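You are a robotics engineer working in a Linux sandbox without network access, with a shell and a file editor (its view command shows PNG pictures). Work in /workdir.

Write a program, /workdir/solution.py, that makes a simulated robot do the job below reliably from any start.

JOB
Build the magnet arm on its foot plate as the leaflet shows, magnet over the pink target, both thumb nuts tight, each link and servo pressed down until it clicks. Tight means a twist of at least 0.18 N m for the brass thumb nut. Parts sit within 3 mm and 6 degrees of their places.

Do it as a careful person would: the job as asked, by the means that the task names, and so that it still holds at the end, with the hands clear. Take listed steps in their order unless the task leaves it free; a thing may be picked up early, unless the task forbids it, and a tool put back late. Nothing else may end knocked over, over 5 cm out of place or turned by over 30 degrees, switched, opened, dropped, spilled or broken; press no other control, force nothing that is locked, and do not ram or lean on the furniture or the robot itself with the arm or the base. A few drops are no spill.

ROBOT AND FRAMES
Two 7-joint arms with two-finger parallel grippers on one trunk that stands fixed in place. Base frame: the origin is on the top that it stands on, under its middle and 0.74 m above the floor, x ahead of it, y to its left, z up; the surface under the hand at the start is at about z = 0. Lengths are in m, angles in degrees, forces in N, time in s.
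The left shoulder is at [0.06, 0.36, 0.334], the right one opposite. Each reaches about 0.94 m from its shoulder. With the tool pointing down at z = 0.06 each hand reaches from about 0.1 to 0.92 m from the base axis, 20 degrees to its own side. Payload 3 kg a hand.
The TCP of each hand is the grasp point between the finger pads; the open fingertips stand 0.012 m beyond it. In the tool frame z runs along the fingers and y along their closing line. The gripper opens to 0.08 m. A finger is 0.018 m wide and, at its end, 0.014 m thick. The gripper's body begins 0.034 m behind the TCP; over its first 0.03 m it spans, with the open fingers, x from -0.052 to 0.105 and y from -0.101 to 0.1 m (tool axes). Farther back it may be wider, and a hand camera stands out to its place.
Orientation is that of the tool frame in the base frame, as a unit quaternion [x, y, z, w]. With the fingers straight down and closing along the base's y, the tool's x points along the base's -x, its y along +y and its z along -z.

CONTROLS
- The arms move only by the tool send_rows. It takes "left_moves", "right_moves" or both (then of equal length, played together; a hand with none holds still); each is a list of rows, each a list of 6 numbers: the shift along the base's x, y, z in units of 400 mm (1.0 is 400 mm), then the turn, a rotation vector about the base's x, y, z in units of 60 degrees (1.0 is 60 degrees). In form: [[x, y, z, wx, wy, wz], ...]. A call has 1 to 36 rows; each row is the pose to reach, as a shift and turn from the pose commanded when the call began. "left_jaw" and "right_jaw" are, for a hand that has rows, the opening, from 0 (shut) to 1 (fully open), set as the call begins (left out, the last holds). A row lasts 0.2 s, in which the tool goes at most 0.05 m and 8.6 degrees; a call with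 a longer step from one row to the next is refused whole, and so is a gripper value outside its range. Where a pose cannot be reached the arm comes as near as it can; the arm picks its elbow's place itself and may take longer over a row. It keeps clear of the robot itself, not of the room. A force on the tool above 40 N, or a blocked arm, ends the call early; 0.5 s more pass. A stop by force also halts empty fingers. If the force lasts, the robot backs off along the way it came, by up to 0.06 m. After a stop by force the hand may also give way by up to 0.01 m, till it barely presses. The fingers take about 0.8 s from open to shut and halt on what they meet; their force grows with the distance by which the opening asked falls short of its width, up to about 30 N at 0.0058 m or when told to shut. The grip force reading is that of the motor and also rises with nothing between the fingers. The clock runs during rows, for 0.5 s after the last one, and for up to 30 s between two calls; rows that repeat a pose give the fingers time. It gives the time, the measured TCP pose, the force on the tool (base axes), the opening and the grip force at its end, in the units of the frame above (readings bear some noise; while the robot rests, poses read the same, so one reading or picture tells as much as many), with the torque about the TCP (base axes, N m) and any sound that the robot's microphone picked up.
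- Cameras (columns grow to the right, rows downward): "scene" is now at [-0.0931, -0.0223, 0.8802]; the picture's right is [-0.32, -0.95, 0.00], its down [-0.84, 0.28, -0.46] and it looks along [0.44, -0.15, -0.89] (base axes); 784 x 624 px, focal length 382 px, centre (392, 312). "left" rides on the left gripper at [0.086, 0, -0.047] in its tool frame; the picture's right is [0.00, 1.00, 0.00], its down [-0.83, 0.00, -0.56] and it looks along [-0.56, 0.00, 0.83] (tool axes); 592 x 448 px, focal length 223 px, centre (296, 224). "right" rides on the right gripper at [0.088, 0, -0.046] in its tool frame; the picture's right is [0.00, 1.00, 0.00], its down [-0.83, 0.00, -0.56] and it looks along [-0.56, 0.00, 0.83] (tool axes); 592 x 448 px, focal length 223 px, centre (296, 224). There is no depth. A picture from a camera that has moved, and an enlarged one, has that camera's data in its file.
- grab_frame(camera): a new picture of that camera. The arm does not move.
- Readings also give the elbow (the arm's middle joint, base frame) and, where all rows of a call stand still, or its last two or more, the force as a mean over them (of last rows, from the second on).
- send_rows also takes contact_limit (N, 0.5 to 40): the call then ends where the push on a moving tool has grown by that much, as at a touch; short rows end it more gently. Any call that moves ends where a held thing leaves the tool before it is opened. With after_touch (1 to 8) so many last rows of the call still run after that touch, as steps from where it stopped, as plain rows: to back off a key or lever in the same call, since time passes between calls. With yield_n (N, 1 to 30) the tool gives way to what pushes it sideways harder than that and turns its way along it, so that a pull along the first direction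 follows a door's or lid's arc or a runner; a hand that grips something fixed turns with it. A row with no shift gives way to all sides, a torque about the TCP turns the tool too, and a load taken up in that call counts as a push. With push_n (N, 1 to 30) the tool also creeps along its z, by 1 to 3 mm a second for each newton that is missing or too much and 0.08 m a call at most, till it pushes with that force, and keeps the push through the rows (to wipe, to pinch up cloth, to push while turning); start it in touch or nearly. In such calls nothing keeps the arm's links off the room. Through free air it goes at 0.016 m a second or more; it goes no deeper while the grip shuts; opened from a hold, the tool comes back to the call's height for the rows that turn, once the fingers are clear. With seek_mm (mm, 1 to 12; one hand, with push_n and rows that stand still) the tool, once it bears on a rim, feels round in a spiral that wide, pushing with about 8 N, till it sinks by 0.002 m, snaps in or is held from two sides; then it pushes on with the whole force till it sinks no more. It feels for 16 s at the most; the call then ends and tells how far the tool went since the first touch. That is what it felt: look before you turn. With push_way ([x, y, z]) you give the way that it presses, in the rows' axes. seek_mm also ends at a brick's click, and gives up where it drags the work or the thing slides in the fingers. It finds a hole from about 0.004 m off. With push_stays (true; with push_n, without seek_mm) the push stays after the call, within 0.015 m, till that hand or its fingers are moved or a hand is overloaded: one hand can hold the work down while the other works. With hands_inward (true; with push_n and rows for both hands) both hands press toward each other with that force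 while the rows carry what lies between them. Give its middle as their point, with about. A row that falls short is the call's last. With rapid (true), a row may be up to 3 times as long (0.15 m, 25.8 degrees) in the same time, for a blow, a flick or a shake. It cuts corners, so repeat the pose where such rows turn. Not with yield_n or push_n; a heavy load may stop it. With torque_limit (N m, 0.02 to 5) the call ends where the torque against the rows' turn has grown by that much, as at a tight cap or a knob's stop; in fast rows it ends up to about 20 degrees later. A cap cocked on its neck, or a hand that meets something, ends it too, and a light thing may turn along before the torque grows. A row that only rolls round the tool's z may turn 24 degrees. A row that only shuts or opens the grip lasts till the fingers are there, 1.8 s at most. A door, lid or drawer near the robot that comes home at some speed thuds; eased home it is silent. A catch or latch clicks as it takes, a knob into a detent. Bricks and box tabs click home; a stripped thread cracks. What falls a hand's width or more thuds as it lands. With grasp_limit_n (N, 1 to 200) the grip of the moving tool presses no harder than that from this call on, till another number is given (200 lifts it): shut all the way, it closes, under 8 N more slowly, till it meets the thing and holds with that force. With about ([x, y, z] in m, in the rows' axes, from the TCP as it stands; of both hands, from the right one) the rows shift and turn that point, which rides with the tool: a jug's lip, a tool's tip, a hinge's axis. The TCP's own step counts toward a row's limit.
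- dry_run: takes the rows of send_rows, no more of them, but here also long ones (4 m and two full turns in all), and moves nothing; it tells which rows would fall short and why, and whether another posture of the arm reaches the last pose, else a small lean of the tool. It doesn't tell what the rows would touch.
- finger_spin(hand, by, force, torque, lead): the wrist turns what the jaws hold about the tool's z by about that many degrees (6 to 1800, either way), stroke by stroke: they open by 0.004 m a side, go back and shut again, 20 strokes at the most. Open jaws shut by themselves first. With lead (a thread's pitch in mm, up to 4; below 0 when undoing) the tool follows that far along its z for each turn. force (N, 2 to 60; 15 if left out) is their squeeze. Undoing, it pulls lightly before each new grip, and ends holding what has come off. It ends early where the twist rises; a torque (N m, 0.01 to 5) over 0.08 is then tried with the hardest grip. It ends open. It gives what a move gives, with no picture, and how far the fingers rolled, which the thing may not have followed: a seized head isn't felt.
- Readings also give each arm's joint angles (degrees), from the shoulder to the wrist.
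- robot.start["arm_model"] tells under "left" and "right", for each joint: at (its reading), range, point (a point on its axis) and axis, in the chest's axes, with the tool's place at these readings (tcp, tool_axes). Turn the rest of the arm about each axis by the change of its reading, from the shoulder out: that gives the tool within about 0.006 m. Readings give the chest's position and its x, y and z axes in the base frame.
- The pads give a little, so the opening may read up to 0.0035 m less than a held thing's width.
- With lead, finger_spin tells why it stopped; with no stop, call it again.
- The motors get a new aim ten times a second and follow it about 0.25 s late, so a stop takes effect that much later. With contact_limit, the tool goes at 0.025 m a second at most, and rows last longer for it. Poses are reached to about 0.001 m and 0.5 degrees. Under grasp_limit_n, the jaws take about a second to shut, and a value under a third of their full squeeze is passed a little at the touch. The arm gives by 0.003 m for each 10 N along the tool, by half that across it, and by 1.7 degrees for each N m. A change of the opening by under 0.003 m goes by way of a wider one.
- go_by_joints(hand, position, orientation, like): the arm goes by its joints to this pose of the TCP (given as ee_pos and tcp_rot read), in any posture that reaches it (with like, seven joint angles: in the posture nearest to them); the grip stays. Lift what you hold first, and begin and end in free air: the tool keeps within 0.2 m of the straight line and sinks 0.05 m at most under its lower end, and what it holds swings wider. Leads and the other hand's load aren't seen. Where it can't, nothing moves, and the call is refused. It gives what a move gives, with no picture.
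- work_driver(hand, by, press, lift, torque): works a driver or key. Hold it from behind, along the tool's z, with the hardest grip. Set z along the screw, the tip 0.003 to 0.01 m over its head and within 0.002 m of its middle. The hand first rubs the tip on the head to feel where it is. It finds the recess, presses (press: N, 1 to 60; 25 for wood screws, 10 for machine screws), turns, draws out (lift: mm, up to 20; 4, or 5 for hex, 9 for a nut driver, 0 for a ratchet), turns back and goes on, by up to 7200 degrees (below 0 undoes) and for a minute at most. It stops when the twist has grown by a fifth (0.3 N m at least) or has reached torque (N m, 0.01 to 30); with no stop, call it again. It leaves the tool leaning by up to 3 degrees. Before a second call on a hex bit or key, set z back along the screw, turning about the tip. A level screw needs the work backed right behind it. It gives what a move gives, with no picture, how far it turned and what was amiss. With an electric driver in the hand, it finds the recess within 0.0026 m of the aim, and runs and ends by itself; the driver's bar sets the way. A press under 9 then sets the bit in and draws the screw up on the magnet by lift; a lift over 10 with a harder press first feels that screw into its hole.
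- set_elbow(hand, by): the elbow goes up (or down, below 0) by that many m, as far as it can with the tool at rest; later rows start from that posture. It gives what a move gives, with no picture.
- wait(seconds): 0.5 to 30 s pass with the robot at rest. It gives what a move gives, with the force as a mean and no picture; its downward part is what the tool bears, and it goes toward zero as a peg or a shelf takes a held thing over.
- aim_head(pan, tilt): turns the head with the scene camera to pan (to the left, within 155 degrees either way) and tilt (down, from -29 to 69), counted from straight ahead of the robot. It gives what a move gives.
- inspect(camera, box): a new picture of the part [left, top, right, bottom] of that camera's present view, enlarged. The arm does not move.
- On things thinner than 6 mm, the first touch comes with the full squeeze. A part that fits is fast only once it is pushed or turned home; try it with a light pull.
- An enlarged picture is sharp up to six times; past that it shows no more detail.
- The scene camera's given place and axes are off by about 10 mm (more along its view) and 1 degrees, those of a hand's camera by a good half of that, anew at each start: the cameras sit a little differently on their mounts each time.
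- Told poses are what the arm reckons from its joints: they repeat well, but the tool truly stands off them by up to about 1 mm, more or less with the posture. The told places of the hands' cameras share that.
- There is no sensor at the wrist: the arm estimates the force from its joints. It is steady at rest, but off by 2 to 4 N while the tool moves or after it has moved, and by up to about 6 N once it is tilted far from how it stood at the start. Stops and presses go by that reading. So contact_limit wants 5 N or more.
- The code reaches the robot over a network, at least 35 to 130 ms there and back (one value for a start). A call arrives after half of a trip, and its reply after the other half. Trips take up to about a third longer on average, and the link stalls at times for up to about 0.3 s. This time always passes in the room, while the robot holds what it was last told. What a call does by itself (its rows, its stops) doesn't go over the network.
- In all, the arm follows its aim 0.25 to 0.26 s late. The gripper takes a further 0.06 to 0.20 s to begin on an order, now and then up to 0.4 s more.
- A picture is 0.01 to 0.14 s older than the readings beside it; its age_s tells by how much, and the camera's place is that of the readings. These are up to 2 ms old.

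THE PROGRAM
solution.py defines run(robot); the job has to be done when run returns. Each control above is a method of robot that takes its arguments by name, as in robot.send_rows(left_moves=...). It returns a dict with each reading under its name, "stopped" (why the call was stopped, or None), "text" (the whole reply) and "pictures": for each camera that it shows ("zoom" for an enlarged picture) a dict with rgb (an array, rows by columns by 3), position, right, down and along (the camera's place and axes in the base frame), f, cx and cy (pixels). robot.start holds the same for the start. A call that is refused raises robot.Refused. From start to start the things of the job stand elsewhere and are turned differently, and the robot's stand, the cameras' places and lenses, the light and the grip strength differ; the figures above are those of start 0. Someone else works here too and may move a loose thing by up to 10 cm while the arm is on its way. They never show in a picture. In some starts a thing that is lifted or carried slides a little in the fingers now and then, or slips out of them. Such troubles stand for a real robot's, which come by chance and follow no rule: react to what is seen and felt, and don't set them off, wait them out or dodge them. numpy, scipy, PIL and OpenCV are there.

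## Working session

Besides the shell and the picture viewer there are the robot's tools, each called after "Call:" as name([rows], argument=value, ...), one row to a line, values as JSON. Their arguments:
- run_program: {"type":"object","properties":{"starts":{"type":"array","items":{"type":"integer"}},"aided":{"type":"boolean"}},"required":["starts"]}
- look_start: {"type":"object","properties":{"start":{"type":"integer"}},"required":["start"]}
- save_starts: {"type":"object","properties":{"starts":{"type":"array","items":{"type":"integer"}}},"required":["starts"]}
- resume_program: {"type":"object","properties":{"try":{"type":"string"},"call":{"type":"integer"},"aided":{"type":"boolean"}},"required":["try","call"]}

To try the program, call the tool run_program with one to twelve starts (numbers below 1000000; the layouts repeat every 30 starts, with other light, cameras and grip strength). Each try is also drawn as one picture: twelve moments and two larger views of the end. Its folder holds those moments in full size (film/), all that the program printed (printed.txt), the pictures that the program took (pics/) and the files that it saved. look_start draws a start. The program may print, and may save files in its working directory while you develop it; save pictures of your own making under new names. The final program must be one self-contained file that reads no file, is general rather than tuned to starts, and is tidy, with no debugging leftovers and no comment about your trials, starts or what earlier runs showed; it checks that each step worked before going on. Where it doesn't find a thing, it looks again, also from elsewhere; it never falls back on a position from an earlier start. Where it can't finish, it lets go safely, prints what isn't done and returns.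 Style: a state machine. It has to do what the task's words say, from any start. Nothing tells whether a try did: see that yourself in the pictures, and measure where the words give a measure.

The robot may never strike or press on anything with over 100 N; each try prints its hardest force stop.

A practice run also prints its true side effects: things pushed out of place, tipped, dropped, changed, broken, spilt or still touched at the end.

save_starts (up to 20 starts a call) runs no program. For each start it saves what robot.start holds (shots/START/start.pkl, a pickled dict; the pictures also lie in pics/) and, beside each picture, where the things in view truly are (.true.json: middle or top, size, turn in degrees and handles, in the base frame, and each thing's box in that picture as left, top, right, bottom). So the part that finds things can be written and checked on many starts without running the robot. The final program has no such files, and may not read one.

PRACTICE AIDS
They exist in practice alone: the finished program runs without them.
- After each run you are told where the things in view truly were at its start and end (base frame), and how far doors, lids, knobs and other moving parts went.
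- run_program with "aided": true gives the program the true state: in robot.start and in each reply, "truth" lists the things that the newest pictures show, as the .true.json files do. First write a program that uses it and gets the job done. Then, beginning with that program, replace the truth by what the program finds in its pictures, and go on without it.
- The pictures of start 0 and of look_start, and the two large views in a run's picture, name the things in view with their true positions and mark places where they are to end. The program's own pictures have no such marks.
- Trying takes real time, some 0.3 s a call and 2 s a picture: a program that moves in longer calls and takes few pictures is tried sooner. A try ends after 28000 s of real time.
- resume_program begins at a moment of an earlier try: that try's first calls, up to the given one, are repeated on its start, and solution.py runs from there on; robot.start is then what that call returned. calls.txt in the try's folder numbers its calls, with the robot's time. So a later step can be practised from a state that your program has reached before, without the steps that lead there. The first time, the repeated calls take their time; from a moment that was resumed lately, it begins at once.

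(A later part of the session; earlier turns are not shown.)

```bash
cd /workdir; cat src/d_parts.py
```

```text
# ---------------------------------------------------------------- the kit (sizes in mm)

def notched(x0, x1, top, axle_x, axle_z, corners):
    """A side plate with a slot, open below, for a servo's axle."""
    outline = span(x0, x1, 0, top, (0, 0) + corners)
    slot = np.r_[[[axle_x - 7.4, 0]], arc(7.4, axle_x, axle_z, 180, 0, 10), [[axle_x + 7.4, 0]]]
    return np.r_[outline[:8], slot, outline[8:]]


def joint_servo(length, width, height, axle_z, axle_y, label):
    return Shape(
        Prism("black", oblong(length, width), 0, height, soft=0.9),
        Prism("steel", ring(7, 0, axle_z), -axle_y, axle_y, "y", soft=0.4),
        Prism("black", ring(2.1, 0, axle_z, 16), -axle_y - 0.1, axle_y + 0.1, "y"),
        Prism("steel", span(*label), -length / 2 - 0.1, length / 2 + 0.1, "x"))


def thumb_nut(rim):
    return Shape(Prism("yellow", ring(6.5), 0, 5, holes=[ring(2.8, sides=20)], soft=0.5),
                 Prism("yellow", rim, 5, 16, holes=[ring(2.8, sides=20)]))


@dataclass(eq=False)
class Grip:
    """The tool's pose in a part's frame, the width between the pads, how much less it is liked,
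    and whether the part can be seated with it or only moved about on the table.
    A loose grip does not lie flat on the part's faces and only serves to tug it along."""
    pose: np.ndarray
    width: float
    cost: float
    seats: bool
    loose: bool = False

    @property
    def opening(self):
        return min(self.width + 11 * MM, 0.08)


PAD = frame((0, 0, 4 * MM))
LENS = np.array([87, 0, -47]) * MM


def grips(x, z, width, yaws, cost=0.0, seats=True, angles=(0, 15, -15, 30, -30, 45, -45)):
    """Grips from above, straight and leaning about the closing line with the fingertips no lower."""
    found = []
    for angle in angles:
        lift = 8 * (math.cos(math.radians(angle)) - 1) + 9 * abs(math.sin(math.radians(angle)))
        found += [Grip(tool_down((x * MM, 0, (z + lift) * MM), yaw) @ PAD @ turn("y", angle) @ inverse(PAD),
                       width * MM, cost, seats) for yaw in yaws]
    return found


def pinches(x, z, width, yaws, cost=0.0, seats=True, face=0):
    """Grips from all round a closing line, with that line in the middle of the pads or nearer their ends.
    Where the faces reach `face` mm around the line, the pads may also stay that much short of it."""
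    offsets = [(0, 0), (0, 4), (4, 4), (-4, 4)] + [(aside, face) for aside in (0, 6, -6) if face]
    line = np.array([x, 0, z]) * MM
    return [Grip(tool_down(line, yaw) @ turn("y", angle) @ frame(-PAD[:3, 3] - (aside * MM, 0, back * MM)),
                 width * MM, cost + abs(aside) / 3 + back / 2, seats)
            for yaw, angle, (aside, back) in product(yaws, range(0, 360, 15), offsets)]


@dataclass
class Goal:
    """Where a thing is brought, where it then comes to lie, and how much less that is liked.
    A part that slides home by its own weight may be let go `short` of its seat."""
    pose: np.ndarray
    settled: np.ndarray
    cost: float = 0.0
    short: float = 0.0

    def moved(self, motion):
        return Goal(motion @ self.pose, motion @ self.settled, self.cost)


ALONG, ACROSS, ANY_WAY = (0, 180), (90, 270), range(0, 360, 30)


@dataclass(eq=False)
class Kind:
    """A kind of thing. Its frame stands on its foot; `folds` is how often it repeats in a turn.
    `top_grips` are for when it stands, `pinch_lines` for when it has fallen over.
    A `reversible` thing looks the same upside down, but snaps only one way up."""
    name: str
    paint: str
    folds: int
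    shape: Shape
    top_grips: list = ()
    pinch_lines: list = ()
    reversible: bool = False

    @property
    def round(self):
        return self.folds > 4

    def alike(self, pose):
        """Poses in which the thing looks and fits the same."""
        count = min(self.folds, 12)
        return [pose @ turn("z", 360 * k / count) for k in range(count)]

    def reversed(self, pose):
        return pose @ frame(self.shape.middle) @ turn("x", 180) @ frame(-self.shape.middle)

    def grounded(self, pose, floor=0.0):
        """A pose moved up or down until the thing touches a floor."""
        return raised(pose, floor - carry(pose, self.shape.corners)[:, 2].min())

    @cached_property
    def centre(self):
        return self.shape.skin.mean(0)

    def shows_side(self, grip):
        """Whether the hand's camera sees the held thing enough from the side to tell how it is tilted."""
        return not self.round or abs(unit(carry(grip.pose, LENS) - self.shape.middle)[2]) < 0.95

    def usable(self, grips):
        """The grips that keep the gripper clear of the thing itself and, for seating it, the camera's view too."""
        own = spheres(np.r_[self.shape.points[::3], self.shape.skin], 0)
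        tree = cKDTree(own[:, :3])

        def clear(grip):
            strokes = product((0, 0.015), (grip.width + 3 * MM, grip.opening))
            return not (grip.seats and tree.query(carry(grip.pose, LENS))[0] < 0.02) and all(
                gripper_room(backed(grip.pose, back), opening, own) > 0.5 * MM for back, opening in strokes)

        return [replace(grip, seats=grip.seats and self.shows_side(grip)) for grip in filter(clear, grips)]

    @cached_property
    def grips(self):
        return self.usable(self.top_grips)

    @cached_property
    def pinches(self):
        return self.usable(grip for line in self.pinch_lines for grip in pinches(*line))

    @cached_property
    def rests(self):
        """The ways in which the thing can lie on the table, the least tilted first."""
        faces, found = ConvexHull(self.shape.corners).equations, []
        heights = -(faces[:, :3] @ self.centre + faces[:, 3])
        for face, height in sorted(zip(faces, heights), key=lambda pair: pair[1]):
            stable = height < heights[faces[:, :3] @ face[:3] > 0.96].min() + 0.1 * MM
            stable &= (faces[:, :3] @ (self.centre + height * face[:3]) + faces[:, 3]).max() < 0.3 * MM
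            slope, yaw = math.degrees(math.acos(np.clip(-face[2], -1, 1))), math.degrees(math.atan2(face[1], face[0]))
            rest = raised(turn("y", slope) @ turn("z", 0 if self.round or abs(face[2]) > 0.999 else -yaw), -face[3])
            if stable and height < 4 * self.shape.high[1] and all(
                    pose[2, :3] @ rest[2, :3] < 0.9 for other in found for pose in self.alike(other)):
                found.append(rest)
        return sorted(found, key=tilt)

    def rests_up_to(self, degrees):
        return [number for number, rest in enumerate(self.rests) if tilt(rest) <= degrees]

    @cache
    def landing(self, grip, number):
        """How a thing held with a grip is let go over the origin so that it comes to lie in one of its rests:
        flat if the gripper clears the table so, else on an edge over which it tips back. None if it cannot be."""
        for tip, rest in product((0, 10, -10, 20, -20, 30, -30, 45, -45), self.alike(self.rests[number])):
            if abs((rest @ grip.pose)[2, 1]) < 0.2 and lean(rest @ grip.pose @ turn("y", tip)) < 65:
                rest = frame(-carry(rest, self.shape.middle) * (1, 1, 0)) @ rest
                edge, hinge = carry(rest, self.shape.corners), (rest @ grip.pose)[:3, 1]
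                tipped = [twist(np.r_[0, 0, 0, math.radians(share * tip) * hinge]) for share in (1, 1.4, 1.7)]
                edge = edge[carry(tipped[0], edge)[:, 2].argmin()]
                tipped = [self.grounded(frame(edge) @ pose @ frame(-edge) @ rest) for pose in tipped]
                rising = np.diff([carry(pose, self.centre)[2] for pose in tipped]).min() >= 0
                if rising and table_room(tipped[0] @ grip.pose, grip.opening) > MM:
                    return Goal(tipped[0], rest, abs(tip) / 5)
        return None

    @cached_property
    def twins(self):
        """The turns about its middle after which the thing takes about the same room."""
        size, found = self.shape.high - self.shape.low, []
        rotations = Rotation.create_group("O").as_matrix()
        for rotation in sorted(rotations, key=lambda matrix: -matrix.trace() - matrix[2, 2]):
            twin = frame(self.shape.middle - rotation @ self.shape.middle, rotation)
            same = [pose for other in found for pose in self.alike(other) + [self.reversed(other)] * self.reversible]
            if np.abs(np.abs(rotation) @ size - size).max() < 9 * MM and all(gap(pose, twin)[1] > 35 for pose in same):
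                found.append(twin)
        return found


PLATE = Kind("foot plate", "pink", 1, Shape(
    Prism("wood", span(-72, 172.2, -49.9, 49.9), 0, 12, soft=0.4),
    Prism("pink", ring(24.1, 137.3, sides=48), 12, 12.1, holes=[ring(15.2, 137.3, sides=48)]),
    Prism("pink", ring(6, 137.3), 12, 12.1),
    *[Prism("yellow", ring(6.2, x, sides=6, phase=30), 12, 45.4) for x in (-43, 43)],
    *[Prism("steel", ring(2.5, x, sides=16), 45.4, 57.7, soft=1) for x in (-43, 43)],
    *[Prism("steel", ring(4.3, x, y, 16), 12, 12.7, soft=0.3) for x in (-62.3, 162.4) for y in (-40.1, 40.1)]))

CARD = Kind("leaflet", "white", 1, Shape(
    Prism("white", [(0, 0), (193, 0), (135, 265)], -210, 210, "x"), grain=6 * MM))

BLOCK = Kind("wood block", "wood", 4, Shape(Prism("wood", oblong(50, 50), 0, 50, holes=[ring(3.4, sides=16)])))

BASE_SERVO = Kind("base servo", "black", 2, Shape(
    Prism("black", oblong(46, 32), 0, 38, soft=0.9),
    Prism("black", oblong(104.2, 22, radius=5.2), 32.5, 36, holes=[ring(2.8, x, sides=20) for x in (-43, 43)]),
    Prism("steel", ring(11.1), 38, 40.1),
    Prism("steel", oblong(14, 8), 40.1, 47, soft=0.8),
), grips(0, 27, 32, ALONG) + grips(0, 38, 32, ALONG, cost=2) + grips(0, 53, 14, ACROSS, cost=9),
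    [(0, 26, 32, ALONG), (0, 12, 32, ALONG, 2), (0, 14, 46, ACROSS, 2, False, 13)])

NUT = Kind("brass thumb nut", "yellow", 18, thumb_nut(ring(1, sides=36) * np.tile([[13.1], [12.4]], (18, 1))),
           grips(0, 17.5, 26, ANY_WAY, angles=[0])
           + grips(0, 17.5, 26, ANY_WAY, seats=False, angles=[-40, -20, 20, 40]),
           [(0, 10.5, 26, ANY_WAY, 0, False), (0, 8.5, 26, ANY_WAY, 1, False)])

TURNTABLE = Kind("grey turntable", "grey", 2, Shape(
    Prism("grey", ring(27.5, sides=40), 0, 9, holes=[oblong(14.7, 8.7)]),
    Prism("grey", oblong(42.3, 34.2), 9, 21, holes=[oblong(37.3, 29.3)]),
), grips(0, 22.5, 34.4, ALONG) + grips(0, 22.5, 42.3, ACROSS, cost=2)
    + grips(0, 14.5, 55, (-45, -25, 25, 45, 135, 155, 205, 225), cost=5),
    [(0, 5.5, 55, ANY_WAY)])

SHOULDER_SERVO = Kind("shoulder servo", "black", 2, joint_servo(36, 28, 52, 38, 18.4, (-11.2, 11.2, 20.6, 32)),
                      grips(0, 40, 36, ACROSS) + grips(0, 40, 36.8, ALONG, cost=3),
                      [(0, 36, 36, ACROSS, 0, True, 10), (0, 16, 36, ACROSS, 2, False, 10),
                       (0, 38, 36.8, ALONG, 2), (0, 14, 28, ALONG, 2, False, 10)])

RED_LINK = Kind("red link", "red", 2, Shape(
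    *[Prism("red", notched(-18, 18, 97, 0, 12, (4.2, 4.2)), 14.4 * s, 17.4 * s, "y") for s in (-1, 1)],
    *[Prism("red", oblong(36, 34.8), low, high) for low, high in ((26.3, 30.5), (60.3, 64.3), (94.1, 97))],
    Prism("red", oblong(36, 34.8), 97, 109, holes=[oblong(30.9, 22.9)], soft=0.6),
), grips(0, 100, 34.8, ALONG) + grips(0, 103, 36, ACROSS, cost=1),
    [(0, 98, 34.8, ALONG), (0, 62, 34.8, ALONG), (0, 101, 36, ACROSS), (0, 28, 34.8, ALONG, 2, False),
     (0, 62, 36, ACROSS, 4, False), (0, 28, 36, ACROSS, 5, False)])

ELBOW_SERVO = Kind("elbow servo", "black", 2, joint_servo(30, 22, 42, 31, 15.5, (-8.1, 8.1, 15.7, 27.1)),
                   grips(0, 31, 30, ACROSS) + grips(0, 31, 31, ALONG, cost=3),
                   [(0, 29, 30, ACROSS, 0, True, 8), (0, 14, 30, ACROSS, 2, False, 8), (0, 31, 31, ALONG, 2),
                    (0, 11, 22, ALONG, 2, False, 8)])

YELLOW_LINK = Kind("yellow link", "yellow", 1, Shape(
    *[Prism("yellow", notched(-71, 71, 24, -41, 10, (4.8, 0)), 11.4 * s, 14.45 * s, "y") for s in (-1, 1)],
    Prism("yellow", oblong(142, 28.9), 21, 24),
    Prism("yellow", oblong(17.8, 11.8, 57), 24, 35.8, soft=0.7),
), grips(-23, 17, 28.8, [180]) + grips(-23, 17, 28.8, [0], cost=2) + grips(-59, 17, 28.8, ALONG, cost=6)
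    + grips(10, 17, 28.8, ALONG, seats=False) + grips(40, 24, 28.8, ALONG, cost=3, seats=False)
    + grips(57, 37.5, 17.8, ACROSS, cost=6, seats=False),
    [(-20, 14, 28.8, ALONG), (-60, 14, 28.8, ALONG, 3), (15, 14, 28.8, ALONG, 0, False),
     (55, 14, 28.8, ALONG, 3, False), (57, 32, 17.8, ACROSS, 3, False), (57, 36, 17.8, ACROSS, 5, False)])

BRACKET = Kind("blue magnet bracket", "blue", 1, Shape(
    Prism("blue", span(-34.5, 34.5, -15, 15, (7.9, 0, 0, 7.9)), 0, 12,
          holes=[oblong(18.9, 12.9, -19.5), ring(9.5, 19.5)]),
), grips(-17, 14.5, 30, ALONG) + grips(0, 14.5, 69, ACROSS, cost=5) + grips(15, 14.5, 30, ALONG, cost=3, seats=False),
    [(-17, 7, 30, ALONG), (15, 7, 30, ALONG, 1, False), (0, 7, 69, ACROSS, 2), (-26, 6, 30, ALONG, 2, False, 8),
     (20, 6, 30, ALONG, 3, False, 8), (0, 6, 69, ACROSS, 3, False, 8)], reversible=True)

COIL = Kind("red magnet coil", "red", 360, Shape(
    Prism("white", ring(8.6), 0, 2.7, soft=0.4),
    Prism("red", ring(8.85), 2.7, 42.2),
    Prism("white", ring(13.65), 42.2, 52.6, holes=[ring(3.2, sides=20)], soft=0.4),
), grips(0, 55.5, 27, ANY_WAY), [(0, 48.5, 27, ALONG), (0, 22, 17.7, ANY_WAY, 1, False)])

CORE = Kind("steel magnet core", "steel", 6, Shape(
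    Prism("steel", ring(3, sides=20), 0, 75),
    Prism("steel", ring(7.55, sides=6, phase=30), 75, 85.8, soft=0.4),
), grips(0, 88.5, 13.1, range(30, 390, 60)), [(0, 81.5, 14, ALONG), (0, 58, 6, ALONG, 4)])

# From afar the nut's knurl is lost, and the core's shaft mirrors the wood so that only its head stands out.
PLAIN_NUT = Kind(NUT.name, "yellow", 360, thumb_nut(ring(12.8)))
CORE_IN_BLOCK = Kind(CORE.name, "white", 4, Shape(
    *BLOCK.shape.prisms, Prism("wood", ring(3, sides=20), 50, 79), Prism("white", ring(7.1), 79, 89.8)))


class Finish(Enum):
    """What makes a part fast once it is in its seat."""
    WEIGHT = auto()
    PUSH = auto()
    CLICK = auto()
    TIGHTEN = auto()


@dataclass(eq=False)
class Step:
    """A step of the leaflet. The part seats at (x, z) of the part of step `on`, after sliding `depth` down,
    and may be pressed with `force` (N) at the most."""
    kind: Kind
    on: int
    x: float
    z: float
    depth: float
    finish: Finish = Finish.PUSH
    force: float = 15

    @property
    def seat(self):
        return frame((self.x * MM, 0, self.z * MM))


STEPS = (
    Step(PLATE, 0, 0, 0, 0),
    Step(BASE_SERVO, 0, 0, 12.9, 12.5),
    Step(NUT, 0, -43, 48.9, 10.2, Finish.TIGHTEN),
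    Step(NUT, 0, 43, 48.9, 10.2, Finish.TIGHTEN),
    Step(TURNTABLE, 1, 0, 40, 7, Finish.CLICK, 26),
    Step(SHOULDER_SERVO, 4, 0, 9, 12, Finish.CLICK, 26),
    Step(RED_LINK, 5, 0, 26.3, 26, Finish.CLICK, 26),
    Step(ELBOW_SERVO, 6, 0, 97.3, 12, Finish.CLICK, 26),
    Step(YELLOW_LINK, 7, 41, 21, 21, Finish.CLICK, 22),
    Step(BRACKET, 8, 76.5, 24, 12, Finish.CLICK, 12),
    Step(COIL, 9, 19.5, -30.2, 42.2, Finish.WEIGHT),
    Step(CORE, 10, 0, -21.8, 75, Finish.WEIGHT),
)
FIRST_FRAIL, FIRST_AT_END = 5, 9


@dataclass(eq=False)
class Thing:
    kind: Kind
    pose: np.ndarray

    @property
    def shape(self):
        return self.kind.shape

    @property
    def middle(self):
        return carry(self.pose, self.shape.middle)

    @property
    def corners(self):
        return carry(self.pose, self.shape.corners)

    @property
    def floor(self):
        return self.corners[:, 2].min()

    @property
    def perched(self):
        """Whether the thing is up on the built arm."""
        return self.floor > 0.04

    @property
    def in_block(self):
        return self.kind is CORE and self.upright

    @property
    def upright(self):
        return tilt(self.pose) < 8

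    @property
    def grips(self):
        return self.kind.grips if self.upright else self.kind.pinches

    def is_open_above(self, tool, opening):
        """Whether open fingers around the thing can go straight up without catching it."""
        own = spheres(carry(self.pose, self.shape.cloud), 0)
        return all(gripper_room(raised(tool, rise), opening, own) > 0 for rise in (0.006, 0.012, 0.02, 0.035, 0.05))

    def loose_grips(self, random):
        """Grips from random sides that have some piece of the thing between the pads, the less wedged the better."""
        skin, own = carry(self.pose, self.shape.skin), spheres(carry(self.pose, self.shape.cloud), 0)
        turns = random.uniform((0, -55, -30), (360, 55, 30), (3000, 3))
        lowest = MM if self.floor < 4 * MM else self.floor + 1.5 * MM
        for spot, (yaw, swing, roll) in zip(random.choice(skin, len(turns)), turns):
            pose, width = tool_down(spot, yaw) @ turn("y", swing) @ turn("x", roll) @ inverse(PAD), 0.0
            for _ in range(3):
                pose = raised(pose, max(0, lowest - finger_heights(pose, width + 11 * MM)[0]))
                x, y, z = carry(inverse(pose), skin).T / MM
                held, near = y[(np.abs(x) < 7) & (z < 9.5) & (z > -10)], y[(np.abs(x) < 11) & (z < 13)]
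                if not len(held):
                    break
                pose, width = pose @ frame((0, (near.min() + near.max()) / 2 * MM, 0)), np.ptp(near) * MM
            else:
                wedge = np.ptp(near) - np.ptp(held)
                if wedge < 12 and 4 * MM < width < 0.072 and gripper_room(pose, width + 4 * MM, own) > 0:
                    yield Grip(inverse(self.pose) @ pose, width, wedge + abs(roll) / 10, False, True)

    def laid(self):
        """The thing itself. If it is round and has fallen over, its frame is turned so that its y axis is level."""
        if self.kind.round and 8 <= tilt(self.pose) <= 172:
            self.pose = self.pose @ turn("z", math.degrees(math.atan2(-self.pose[2, 1], -self.pose[2, 0])))
        return self
```

```bash
cd /workdir; cat src/f_body.py src/h_space.py
```

```text
# ---------------------------------------------------------------- the robot's body

def spheres(points, radius):
    return np.c_[points, np.full(len(points), radius)]


def rod(a, b, radius):
    return spheres(np.linspace(a, b, 2 + int(math.dist(a, b) / (0.6 * radius))), radius)


MAST = np.r_[rod((0, 0, 0), (0, 0, 0.06), 0.047), rod((-0.03, 0, 0.1), (0.04, 0, 0.1), 0.04),
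             rod((0, 0, 0.1), (-0.12, 0, 0.75), 0.028), [(-0.13, 0, 0.86, 0.13)]]
PARKED = np.array([0.0, -28.5, 0.0, 80.0, 0.0, 128.5, 0.0])
KEEP_OUT = 0.032


def arm_foot(kinematics):
    column = [(0, 0, 0, 76), (0, 0, 35, 73), (0, 0, 70, 67)] + [(0, 0, z, 61) for z in range(100, 340, 25)]
    heel = [(x, y, 15, 62) for x in (-30, -70, -100) for y in (-35, 35)]
    return np.array(column + heel) * MM + np.r_[kinematics.shoulder[:2], 0, 0]


def arm_links(kinematics, joints, opening=0.08):
    """Spheres on an arm, from its shoulder to its fingertips."""
    (shoulder, _, upper, elbow, wrist, _, flange), axes, tool = (result[0] for result in kinematics.chain(joints))
    sideways = 0.065 * axes[1]
    hand = [((0, -0.07, -0.07), (0, 0.07, -0.07), 0.045), ((0.06, 0, -0.07), (0.08, 0, -0.07), 0.035)]
    hand += [((0, side * (opening / 2 + 0.008), 0.003), (0, side * (opening / 2 + 0.018), -0.034), 0.017)
             for side in (-1, 1)]
    return np.concatenate([rod(shoulder - sideways, shoulder + sideways, 0.066), rod(shoulder, upper, 0.07),
                           rod(upper, elbow, 0.075), rod(elbow, wrist, 0.07), rod(wrist, flange, 0.06),
                           rod(flange, carry(tool, (0, 0, -0.1)), 0.055)]
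                          + [rod(*carry(tool, ends), radius) for *ends, radius in hand])


def forearm_balls(places, axes):
    """For many postures: the centres of balls on the arm from above the elbow to the flange, and their radii."""
    upper, elbow, wrist, flange = (places[:, k] for k in (2, 3, 4, 6))
    balls = [(upper, 0.08), (flange, 0.06)] + [(elbow + share * (wrist - elbow), 0.072) for share in np.arange(7) / 6]
    for side in (-1, 1):
        balls += [(elbow + 0.055 * side * axes[:, 3], 0.068), (wrist + 0.07 * side * axes[:, 5], 0.06),
                  (0.7 * wrist + 0.3 * elbow + 0.06 * side * axes[:, 5], 0.04)]
    return np.stack([centre for centre, _ in balls], 1), np.array([radius for _, radius in balls])


def gripper_boxes(opening):
    """Corners of boxes around the gripper's half on the +y side: the finger from its tip up, then the rest."""
    half = opening / MM / 2
    return MM * np.array([((-9, half, -4), (9, half + 15, 12)), ((-11, half, -13), (11, half + 23, -4)),
                          ((-13, half, -34), (13, half + 31, -13)), ((-21, -1, -100), (21, 102, -34)),
                          ((-53, -1, -80), (0, 17, -44)), ((0, -1, -95), (107, 15, -47)),
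                          ((-26, -1, -155), (26, 102, -100)), ((-47, -1, -260), (47, 47, -90))])


GRIPPER_OUTLINE = MM * np.array([(x, y, z) for x, y in ((107, 0), (-53, 0), *product((-26, 26), (-102, 102)))
                                 for z in (-34, -130)] + [(0, -50, 12), (0, 50, 12)])


class Fingers(Shape):
    """The fingers, somewhat enlarged. They only hide things, so they need no edge points."""

    def __init__(self, opening):
        half = opening / MM / 2 - 1
        self.prisms = [Prism("black", span(-wide, wide, *sorted((side * half, side * (half + thick)))), low, high)
                       for side in (-1, 1) for wide, thick, low, high in ((11, 18, -10, 14), (13, 32, -34, -6))]
        self.prisms.append(Prism("white", oblong(40, 204), -100, -33))
        self.cloud = np.zeros((1, 3))


# ---------------------------------------------------------------- keeping clear of things

def box_room(points, radii, boxes):
    """The least distance between some spheres and some boxes, below zero where they overlap."""
    beyond = np.maximum(boxes[:, :1] - points, points - boxes[:, 1:])
    distance = np.linalg.norm(np.maximum(beyond, 0), axis=2) + np.minimum(beyond.max(2), 0)
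    return (distance - radii).min(initial=0.1)


def gripper_room(pose, opening, balls):
    """The least distance between the gripper and some spheres."""
    local, radii = carry(inverse(pose), balls[:, :3]), balls[:, 3]
    local[:, 1] = np.abs(local[:, 1])
    close = (np.abs(local) - radii[:, None] < (0.13, 0.125, 0.32)).all(1) & (local[:, 2] - radii < 0.035)
    return box_room(local[close], radii[close], gripper_boxes(opening))


def finger_heights(pose, opening):
    """The heights of the gripper's pieces over the table, the fingertips' first."""
    boxes = gripper_boxes(opening) * [[[1, 0, 1], [1, 1, 1]]]
    boxes[:, 0, 1] = -boxes[:, 1, 1]
    return pose[2, 3] + (boxes * pose[2, :3]).min(1).sum(1)


def table_room(pose, opening):
    """How well the gripper clears the table. Its fingertips may come nearer than the rest of it."""
    heights = finger_heights(pose, opening)
    return min(4 * heights[0] - 2 * MM, heights[1:].min() - MM)


JOINT_WEIGHTS = np.array([1, 1, 0.7, 0.8, 0.4, 0.5, 0.3])


def lift_of(kind):
    """How far a thing is first lifted straight up. The core has to leave its block."""
    return 0.06 if kind is CORE else 0.025


def tug_lift(thing):
    """How far a loosely held thing is lifted: just off the table, but well off the built arm."""
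    return 0.025 if thing.perched else 4 * MM


@dataclass
class Walls:
    """The y of the wall on the right, and the x up to which the wall ahead surely leaves room."""
    side: float = -math.inf
    back: float = math.inf

    def room(self, points):
        return np.minimum(points[..., 1] - self.side, self.back - points[..., 0])


@dataclass
class Access:
    """How an arm makes a straight stroke: how awkward that is, and its pose and posture at the far end."""
    cost: float
    far: np.ndarray
    joints: np.ndarray


class Space:
    """Spheres on everything that one arm has to keep clear of while the other is parked, and the walls.
    The robot itself keeps a hand KEEP_OUT away from both arms. `least` is the room that a stroke must leave."""

    def __init__(self, arm, obstacles, walls, least):
        self.arm, self.kinematics, self.walls, self.least, self.known = arm, arm.kinematics, walls, least, {}
        arms = np.r_[arm.rig.feet, arm_links(arm.rig.other(arm).kinematics, PARKED)]
        self.robot = np.r_[MAST, arms + (0, 0, 0, KEEP_OUT)]
        self.spheres = np.r_[obstacles, self.robot]
        self.slack = np.r_[np.zeros(len(obstacles) + len(MAST)), np.full(len(arms), KEEP_OUT)]
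        self.tree = cKDTree(obstacles[obstacles[:, 2] > 0.02, :3])

    def hand_room(self, pose, opening, load=None):
        """How far the gripper and its load stay from the things, the table and the walls."""
        room = min(table_room(pose, opening), self.walls.room(carry(pose, GRIPPER_OUTLINE)).min() - 0.012)
        if room < self.least:
            return room
        apart = self.spheres[:, :3] - carry(pose, (0, 0, -0.09))
        near = np.einsum("ij,ij->i", apart, apart) < (0.24 + self.spheres[:, 3]) ** 2
        balls = self.spheres[near]
        room = min(room, gripper_room(pose, opening, balls))
        if load:
            shape, place = load.kind.shape, pose @ load.pose
            centres, radii = carry(inverse(place), balls[:, :3]), balls[:, 3] - self.slack[near]
            room = min(room, carry(place, shape.corners)[:, 2].min(),
                       box_room(centres, radii, np.array([[shape.low, shape.high]])))
        return room

    def stroke_room(self, start, end, opening, load=None):
        """The hand's least room on a straight stroke, which is looked at the more closely the tighter it is."""
        length, gone, least = max(gap(start, end)[0], MM), 0.0, 1.0
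        while True:
            room = self.hand_room(start + gone / length * (end - start), opening, load)
            least = min(least, room)
            if gone == length or least < self.least:
                return least
            gone = min(length, gone + np.clip(1.5 * room, 0.009, 0.03))

    def arm_room(self, joints):
        """For many postures: how far the arm from elbow to wrist stays from the things, the table and the walls.
        Where a joint is near the end of its range, the robot lets the elbow wander."""
        points, radii = forearm_balls(*self.kinematics.chain(joints)[:2])
        things = self.tree.query(points, distance_upper_bound=0.15)[0] - 0.008
        robot = (cdist(points.reshape(-1, 3), self.robot[:, :3]) - self.robot[:, 3]).min(1).reshape(things.shape)
        wander = 2 * MM * np.maximum(0, 20 - self.kinematics.margins(joints).min(1, keepdims=True))
        walls = self.walls.room(points) - 0.015 - wander
        return (np.min([things, robot, points[..., 2], walls], 0) - radii).min(1)

    def strain(self, joints):
        """How near postures are to the ends of their joints' ranges, or how twisted; infinite if out of range."""
        margin = self.kinematics.margins(joints)
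        cost = (np.maximum(0, 12 - margin) ** 2).sum(1) / 12 + np.maximum(0, 50 - joints[:, 3]) / 2
        cost += np.abs(joints[:, [0, 2, 4]]) @ (0.01, 0.03, 0.04) + np.maximum(0, np.abs(joints[:, 4]) - 90) / 10
        return np.where(margin.min(1) > 2, cost, np.inf)

    def awkwardness(self, joints):
        """The strain of postures with what their lack of room adds; infinite where they cannot be taken."""
        room, elbow_height = self.arm_room(joints), self.kinematics.chain(joints)[0][:, 3, 2]
        cost = self.strain(joints) + 30 * np.maximum(0, 0.45 - elbow_height) + 400 * np.maximum(0, 0.02 - room)
        return np.where(room > 0, cost, np.inf)

    def postures(self, pose, like=None):
        """The postures that reach a pose with room to spare, the best first, and how awkward each is."""
        joints = self.kinematics.postures(pose)
        extra = np.zeros(len(joints)) if like is None else 0.15 * np.abs(joints - like).max(1)
        wanted = np.argsort(self.strain(joints) + extra)[:80]
        cost = self.awkwardness(joints[wanted]) + extra[wanted] if len(wanted) else extra
        order = np.argsort(cost)[:np.isfinite(cost).sum()]
        return joints[wanted][order], cost[order]

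    def nearest_posture(self, pose, like):
        return next(iter(self.postures(pose, like)[0]), None)

    def can_glide(self, pose):
        """Whether the arm has room at the end of a straight stroke from where it is."""
        return self.arm_room(self.kinematics.glide(self.arm.joints, pose)[0])[0] > -3 * MM

    def access(self, near, far, opening):
        """The best way to make the straight stroke between two tool poses, or None."""
        key = np.round(np.r_[near, far] * 2000).astype(int).tobytes(), opening
            self.known[key] = self.work_out_access(near, far, opening)

    def work_out_access(self, near, far, opening):
        room = self.stroke_room(near, far, opening)
        if room < self.least:
            return None
        at_near, cost = (found[:48:2] for found in self.postures(near))
        if not len(at_near):
            return None
        at_far, arrived = self.kinematics.glide(at_near, far)
        cost = np.where(arrived, cost + 0.5 * self.awkwardness(at_far), np.inf)
        cost += np.maximum(0, np.abs(at_far - at_near).max(1) - 15) / 4
        if not np.isfinite(cost).any():
            return None
        return Access(cost.min() + max(0, 8 - room / MM) ** 2 / 8, far, at_far[cost.argmin()])

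    def approach(self, thing, grip):
        """The stroke to a grip: along the fingers if there is room for that, else from straight above; or None."""
        pose = thing.pose @ grip.pose
        if self.hand_room(pose, grip.opening) < self.least:
            return None
        along = self.access(pose, backed(pose, 0.09), grip.opening)
        above = along or self.access(pose, raised(pose, 0.08), grip.opening)
        if along or (above and thing.is_open_above(pose, grip.opening)):
            return above
        return self.access(pose, backed(pose, 0.05), grip.opening)

    def way_is_clear(self, start, end, tight_ends=(0, -1)):
        """Whether the joint-wise straight way between two postures has room. Near its tight ends less will do."""
        joints = np.linspace(start, end, 5 + int((np.abs(end - start) * JOINT_WEIGHTS).max() / 2))
        poses, arm_room = self.kinematics.chain(joints)[2], self.arm_room(joints)
        for_arm, for_hand = np.full(len(joints), 0.008), np.full(len(joints), 0.02)
        for k in tight_ends:
            gain = 0.2 * np.linalg.norm((poses - poses[k])[:, :3] * (0.04, 0.04, 0.04, 1), axis=(1, 2))
            for_arm = np.minimum(for_arm, min(-0.009, arm_room[k] - 0.004 if k == 0 else 0) + gain)
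            hand_room = self.hand_room(poses[k], self.arm.width, self.arm.load)
            for_hand = np.minimum(for_hand, min(0.003, hand_room - MM) + gain)
        return (arm_room > for_arm).all() and all(
            self.hand_room(poses[k], self.arm.width, self.arm.load) > for_hand[k] for k in np.argsort(-for_hand))

    def climb(self, pose, height, opening, load):
        """The corners of a clear way from a pose up by some height, if need be with a step aside first; or None."""
        asides = [far * turn("z", yaw)[:3, 0] + 0.02 * UP
                  for far in (0.04, 0.09) for yaw in (180, 135, 225, 90, 270, 45, 315, 0)]
        for aside in [np.zeros(3), -0.05 * pose[:3, 2]] + asides:
            foot = frame(aside) @ pose
            corners = [foot] * int(aside.any()) + [raised(foot, height)]
            start = frame(0.008 * unit(corners[0][:3, 3] - pose[:3, 3])) @ pose
            strokes = pairwise([start] + corners)
            if all(self.stroke_room(*stroke, opening, load) > self.least + MM for stroke in strokes):
                return corners
        return None

    def lift_cost(self, pose, joints, grip, kind):
        """How awkward it is to take a gripped thing up and out; infinite if the hand has no way."""
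        corners = self.climb(raised(pose, lift_of(kind)), 0.22, grip.width, Load(kind, inverse(grip.pose), grip.width))
        if not corners:
            return math.inf
        return min(10, self.awkwardness(self.kinematics.glide(joints, raised(corners[-1], -0.08))[0])[0] / 3)

    def can_tug(self, thing, grip, joints, shift):
        """Whether a loosely gripped thing can be drawn along by a shift without getting any nearer to others."""
        load, start = Load(thing.kind, inverse(grip.pose), grip.width), raised(thing.pose @ grip.pose, tug_lift(thing))
        least = min(0.0, self.hand_room(start, grip.opening, load)) - 0.5 * MM
        shares = np.linspace(0, 1, 2 + int(np.linalg.norm(shift) / 0.01))[1:]
        if any(self.hand_room(frame(share * shift) @ start, grip.opening, load) < least for share in shares):
            return False
        joints, arrived = self.kinematics.glide(joints, frame(shift) @ start)
        return arrived[0] and self.awkwardness(joints)[0] < 40

    def exits(self, pose, joints):
        """Clear straight ways up from a pose and posture, ever higher: their corners and their last postures."""
        found = [([pose], joints)]
        for height in (0.04, 0.08, 0.12, 0.17, 0.22, 0.28, 0.35):
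            corners = self.climb(pose, height, self.arm.width, self.arm.load)
            if not corners:
                break
            top, arrived = self.kinematics.glide(found[-1][1], corners[-1])
            if not arrived[0] or self.awkwardness(top)[0] == np.inf or np.abs(top - joints).max() > 60:
                break
            found.append(([pose] + corners, top[0]))
        return found

    def grow(self, tree, target, tight_ends=(0,)):
        """Extends a tree of ways (corners and postures) toward a posture as far as there is room; gives the way."""
        corners, postures = min(tree, key=lambda way: np.linalg.norm((way[1][-1] - target) * JOINT_WEIGHTS))
        count = math.ceil(np.abs((target - postures[-1]) * JOINT_WEIGHTS).max() / 15)
        for joints in np.linspace(postures[-1], target, count + 1)[1:]:
            x, _, z = self.kinematics.pose(joints)[:3, 3]
            if (z > 0.3 and x < 0.1) or not self.way_is_clear(postures[-1], joints, tight_ends):
                break
            postures = postures + [joints]
            tree.append((corners, postures))
        return corners, postures

    def shortened(self, postures):
        """The postures after the first that are left of a way when its corners are cut."""
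        if len(postures) < 2:
            return []
        reached = next((k for k in range(len(postures) - 1, 1, -1) if self.way_is_clear(postures[0], postures[k])), 1)
        return [postures[reached]] + self.shortened(postures[reached:])

    def ways(self, goal, joints):
        """Clear ways to a pose and posture: corners up, postures, corners down. The low and direct ones come first,
        then detours from two trees that grow back along the arm's trail and toward random postures."""
        ups, downs = self.exits(self.arm.pose, self.arm.joints), self.exits(goal, joints)
        for (up, start), (down, end) in sorted(product(ups, downs), key=lambda pair: sum(
                corners[-1][2, 3] ** 2 + 0.004 * len(corners) for corners, _ in pair)):
            if self.way_is_clear(start, end):
                yield up[1:], [end], down[::-1]
        trees = [[(corners, [posture]) for corners, posture in exits] for exits in (ups, downs)]
        random, kinematics = np.random.default_rng(0), self.kinematics
        for posture in self.arm.trail:
            if self.hand_room(kinematics.pose(posture), self.arm.width, self.arm.load) > 0.003:
                self.grow(trees[0], posture, (0, -1))
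        for count in range(400):
            target = random.dirichlet((1, 1, 1)) @ (self.arm.joints, joints, PARKED)
            target = np.clip(target + random.normal(0, 10 + count / 10, 7), kinematics.low + 10, kinematics.high - 10)
            (up, outward), (down, inward) = (self.grow(tree, target) for tree in trees)
            if self.way_is_clear(outward[-1], inward[-1]):
                yield up[1:], self.shortened(outward + inward[::-1]), down[::-1]

    def follow(self, up, postures, down):
        """Goes along a way, and tells False if the arm has left it so far that it has to be planned anew."""
        arm = self.arm
        for pose in up:
            arm.glide(pose)
        for joints in postures:
            if not self.way_is_clear(arm.joints, joints):
                return False
            widest = max(np.abs(joints - arm.joints)[:6].max(), 1)
            hops = np.linspace(arm.joints, joints, 1 + math.ceil(widest / 45))[1:]
            poses = self.kinematics.chain(hops)[2]
            if joints is postures[-1]:
                poses[-1] = down[0]
            for hop, pose in zip(hops, poses):
                arm.swing(hop, pose)
        for pose in down[1:]:
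            arm.glide(pose)
        return True

    def travel(self, goal, joints):
        """Takes the hand to a pose and posture: up, across by the joints, and down, all clear of the things."""
        arm, passed_over = self.arm, 0
        if gap(arm.pose, goal)[0] < 0.02 and np.abs(arm.joints - joints).max() < 15:
            return arm.glide(goal, 0.1)
        for attempt in range(7):
            way = next(islice(self.ways(goal, joints), passed_over, None), None)
            if not way:
                break
            try:
                if self.follow(*way):
                    return None
            except Refusal:
                passed_over += 1 + attempt
        raise Trouble(f"there is no clear way for the {arm.name} arm")

    def park(self):
        if not self.arm.parked:
            self.travel(self.kinematics.pose(PARKED), PARKED)
```

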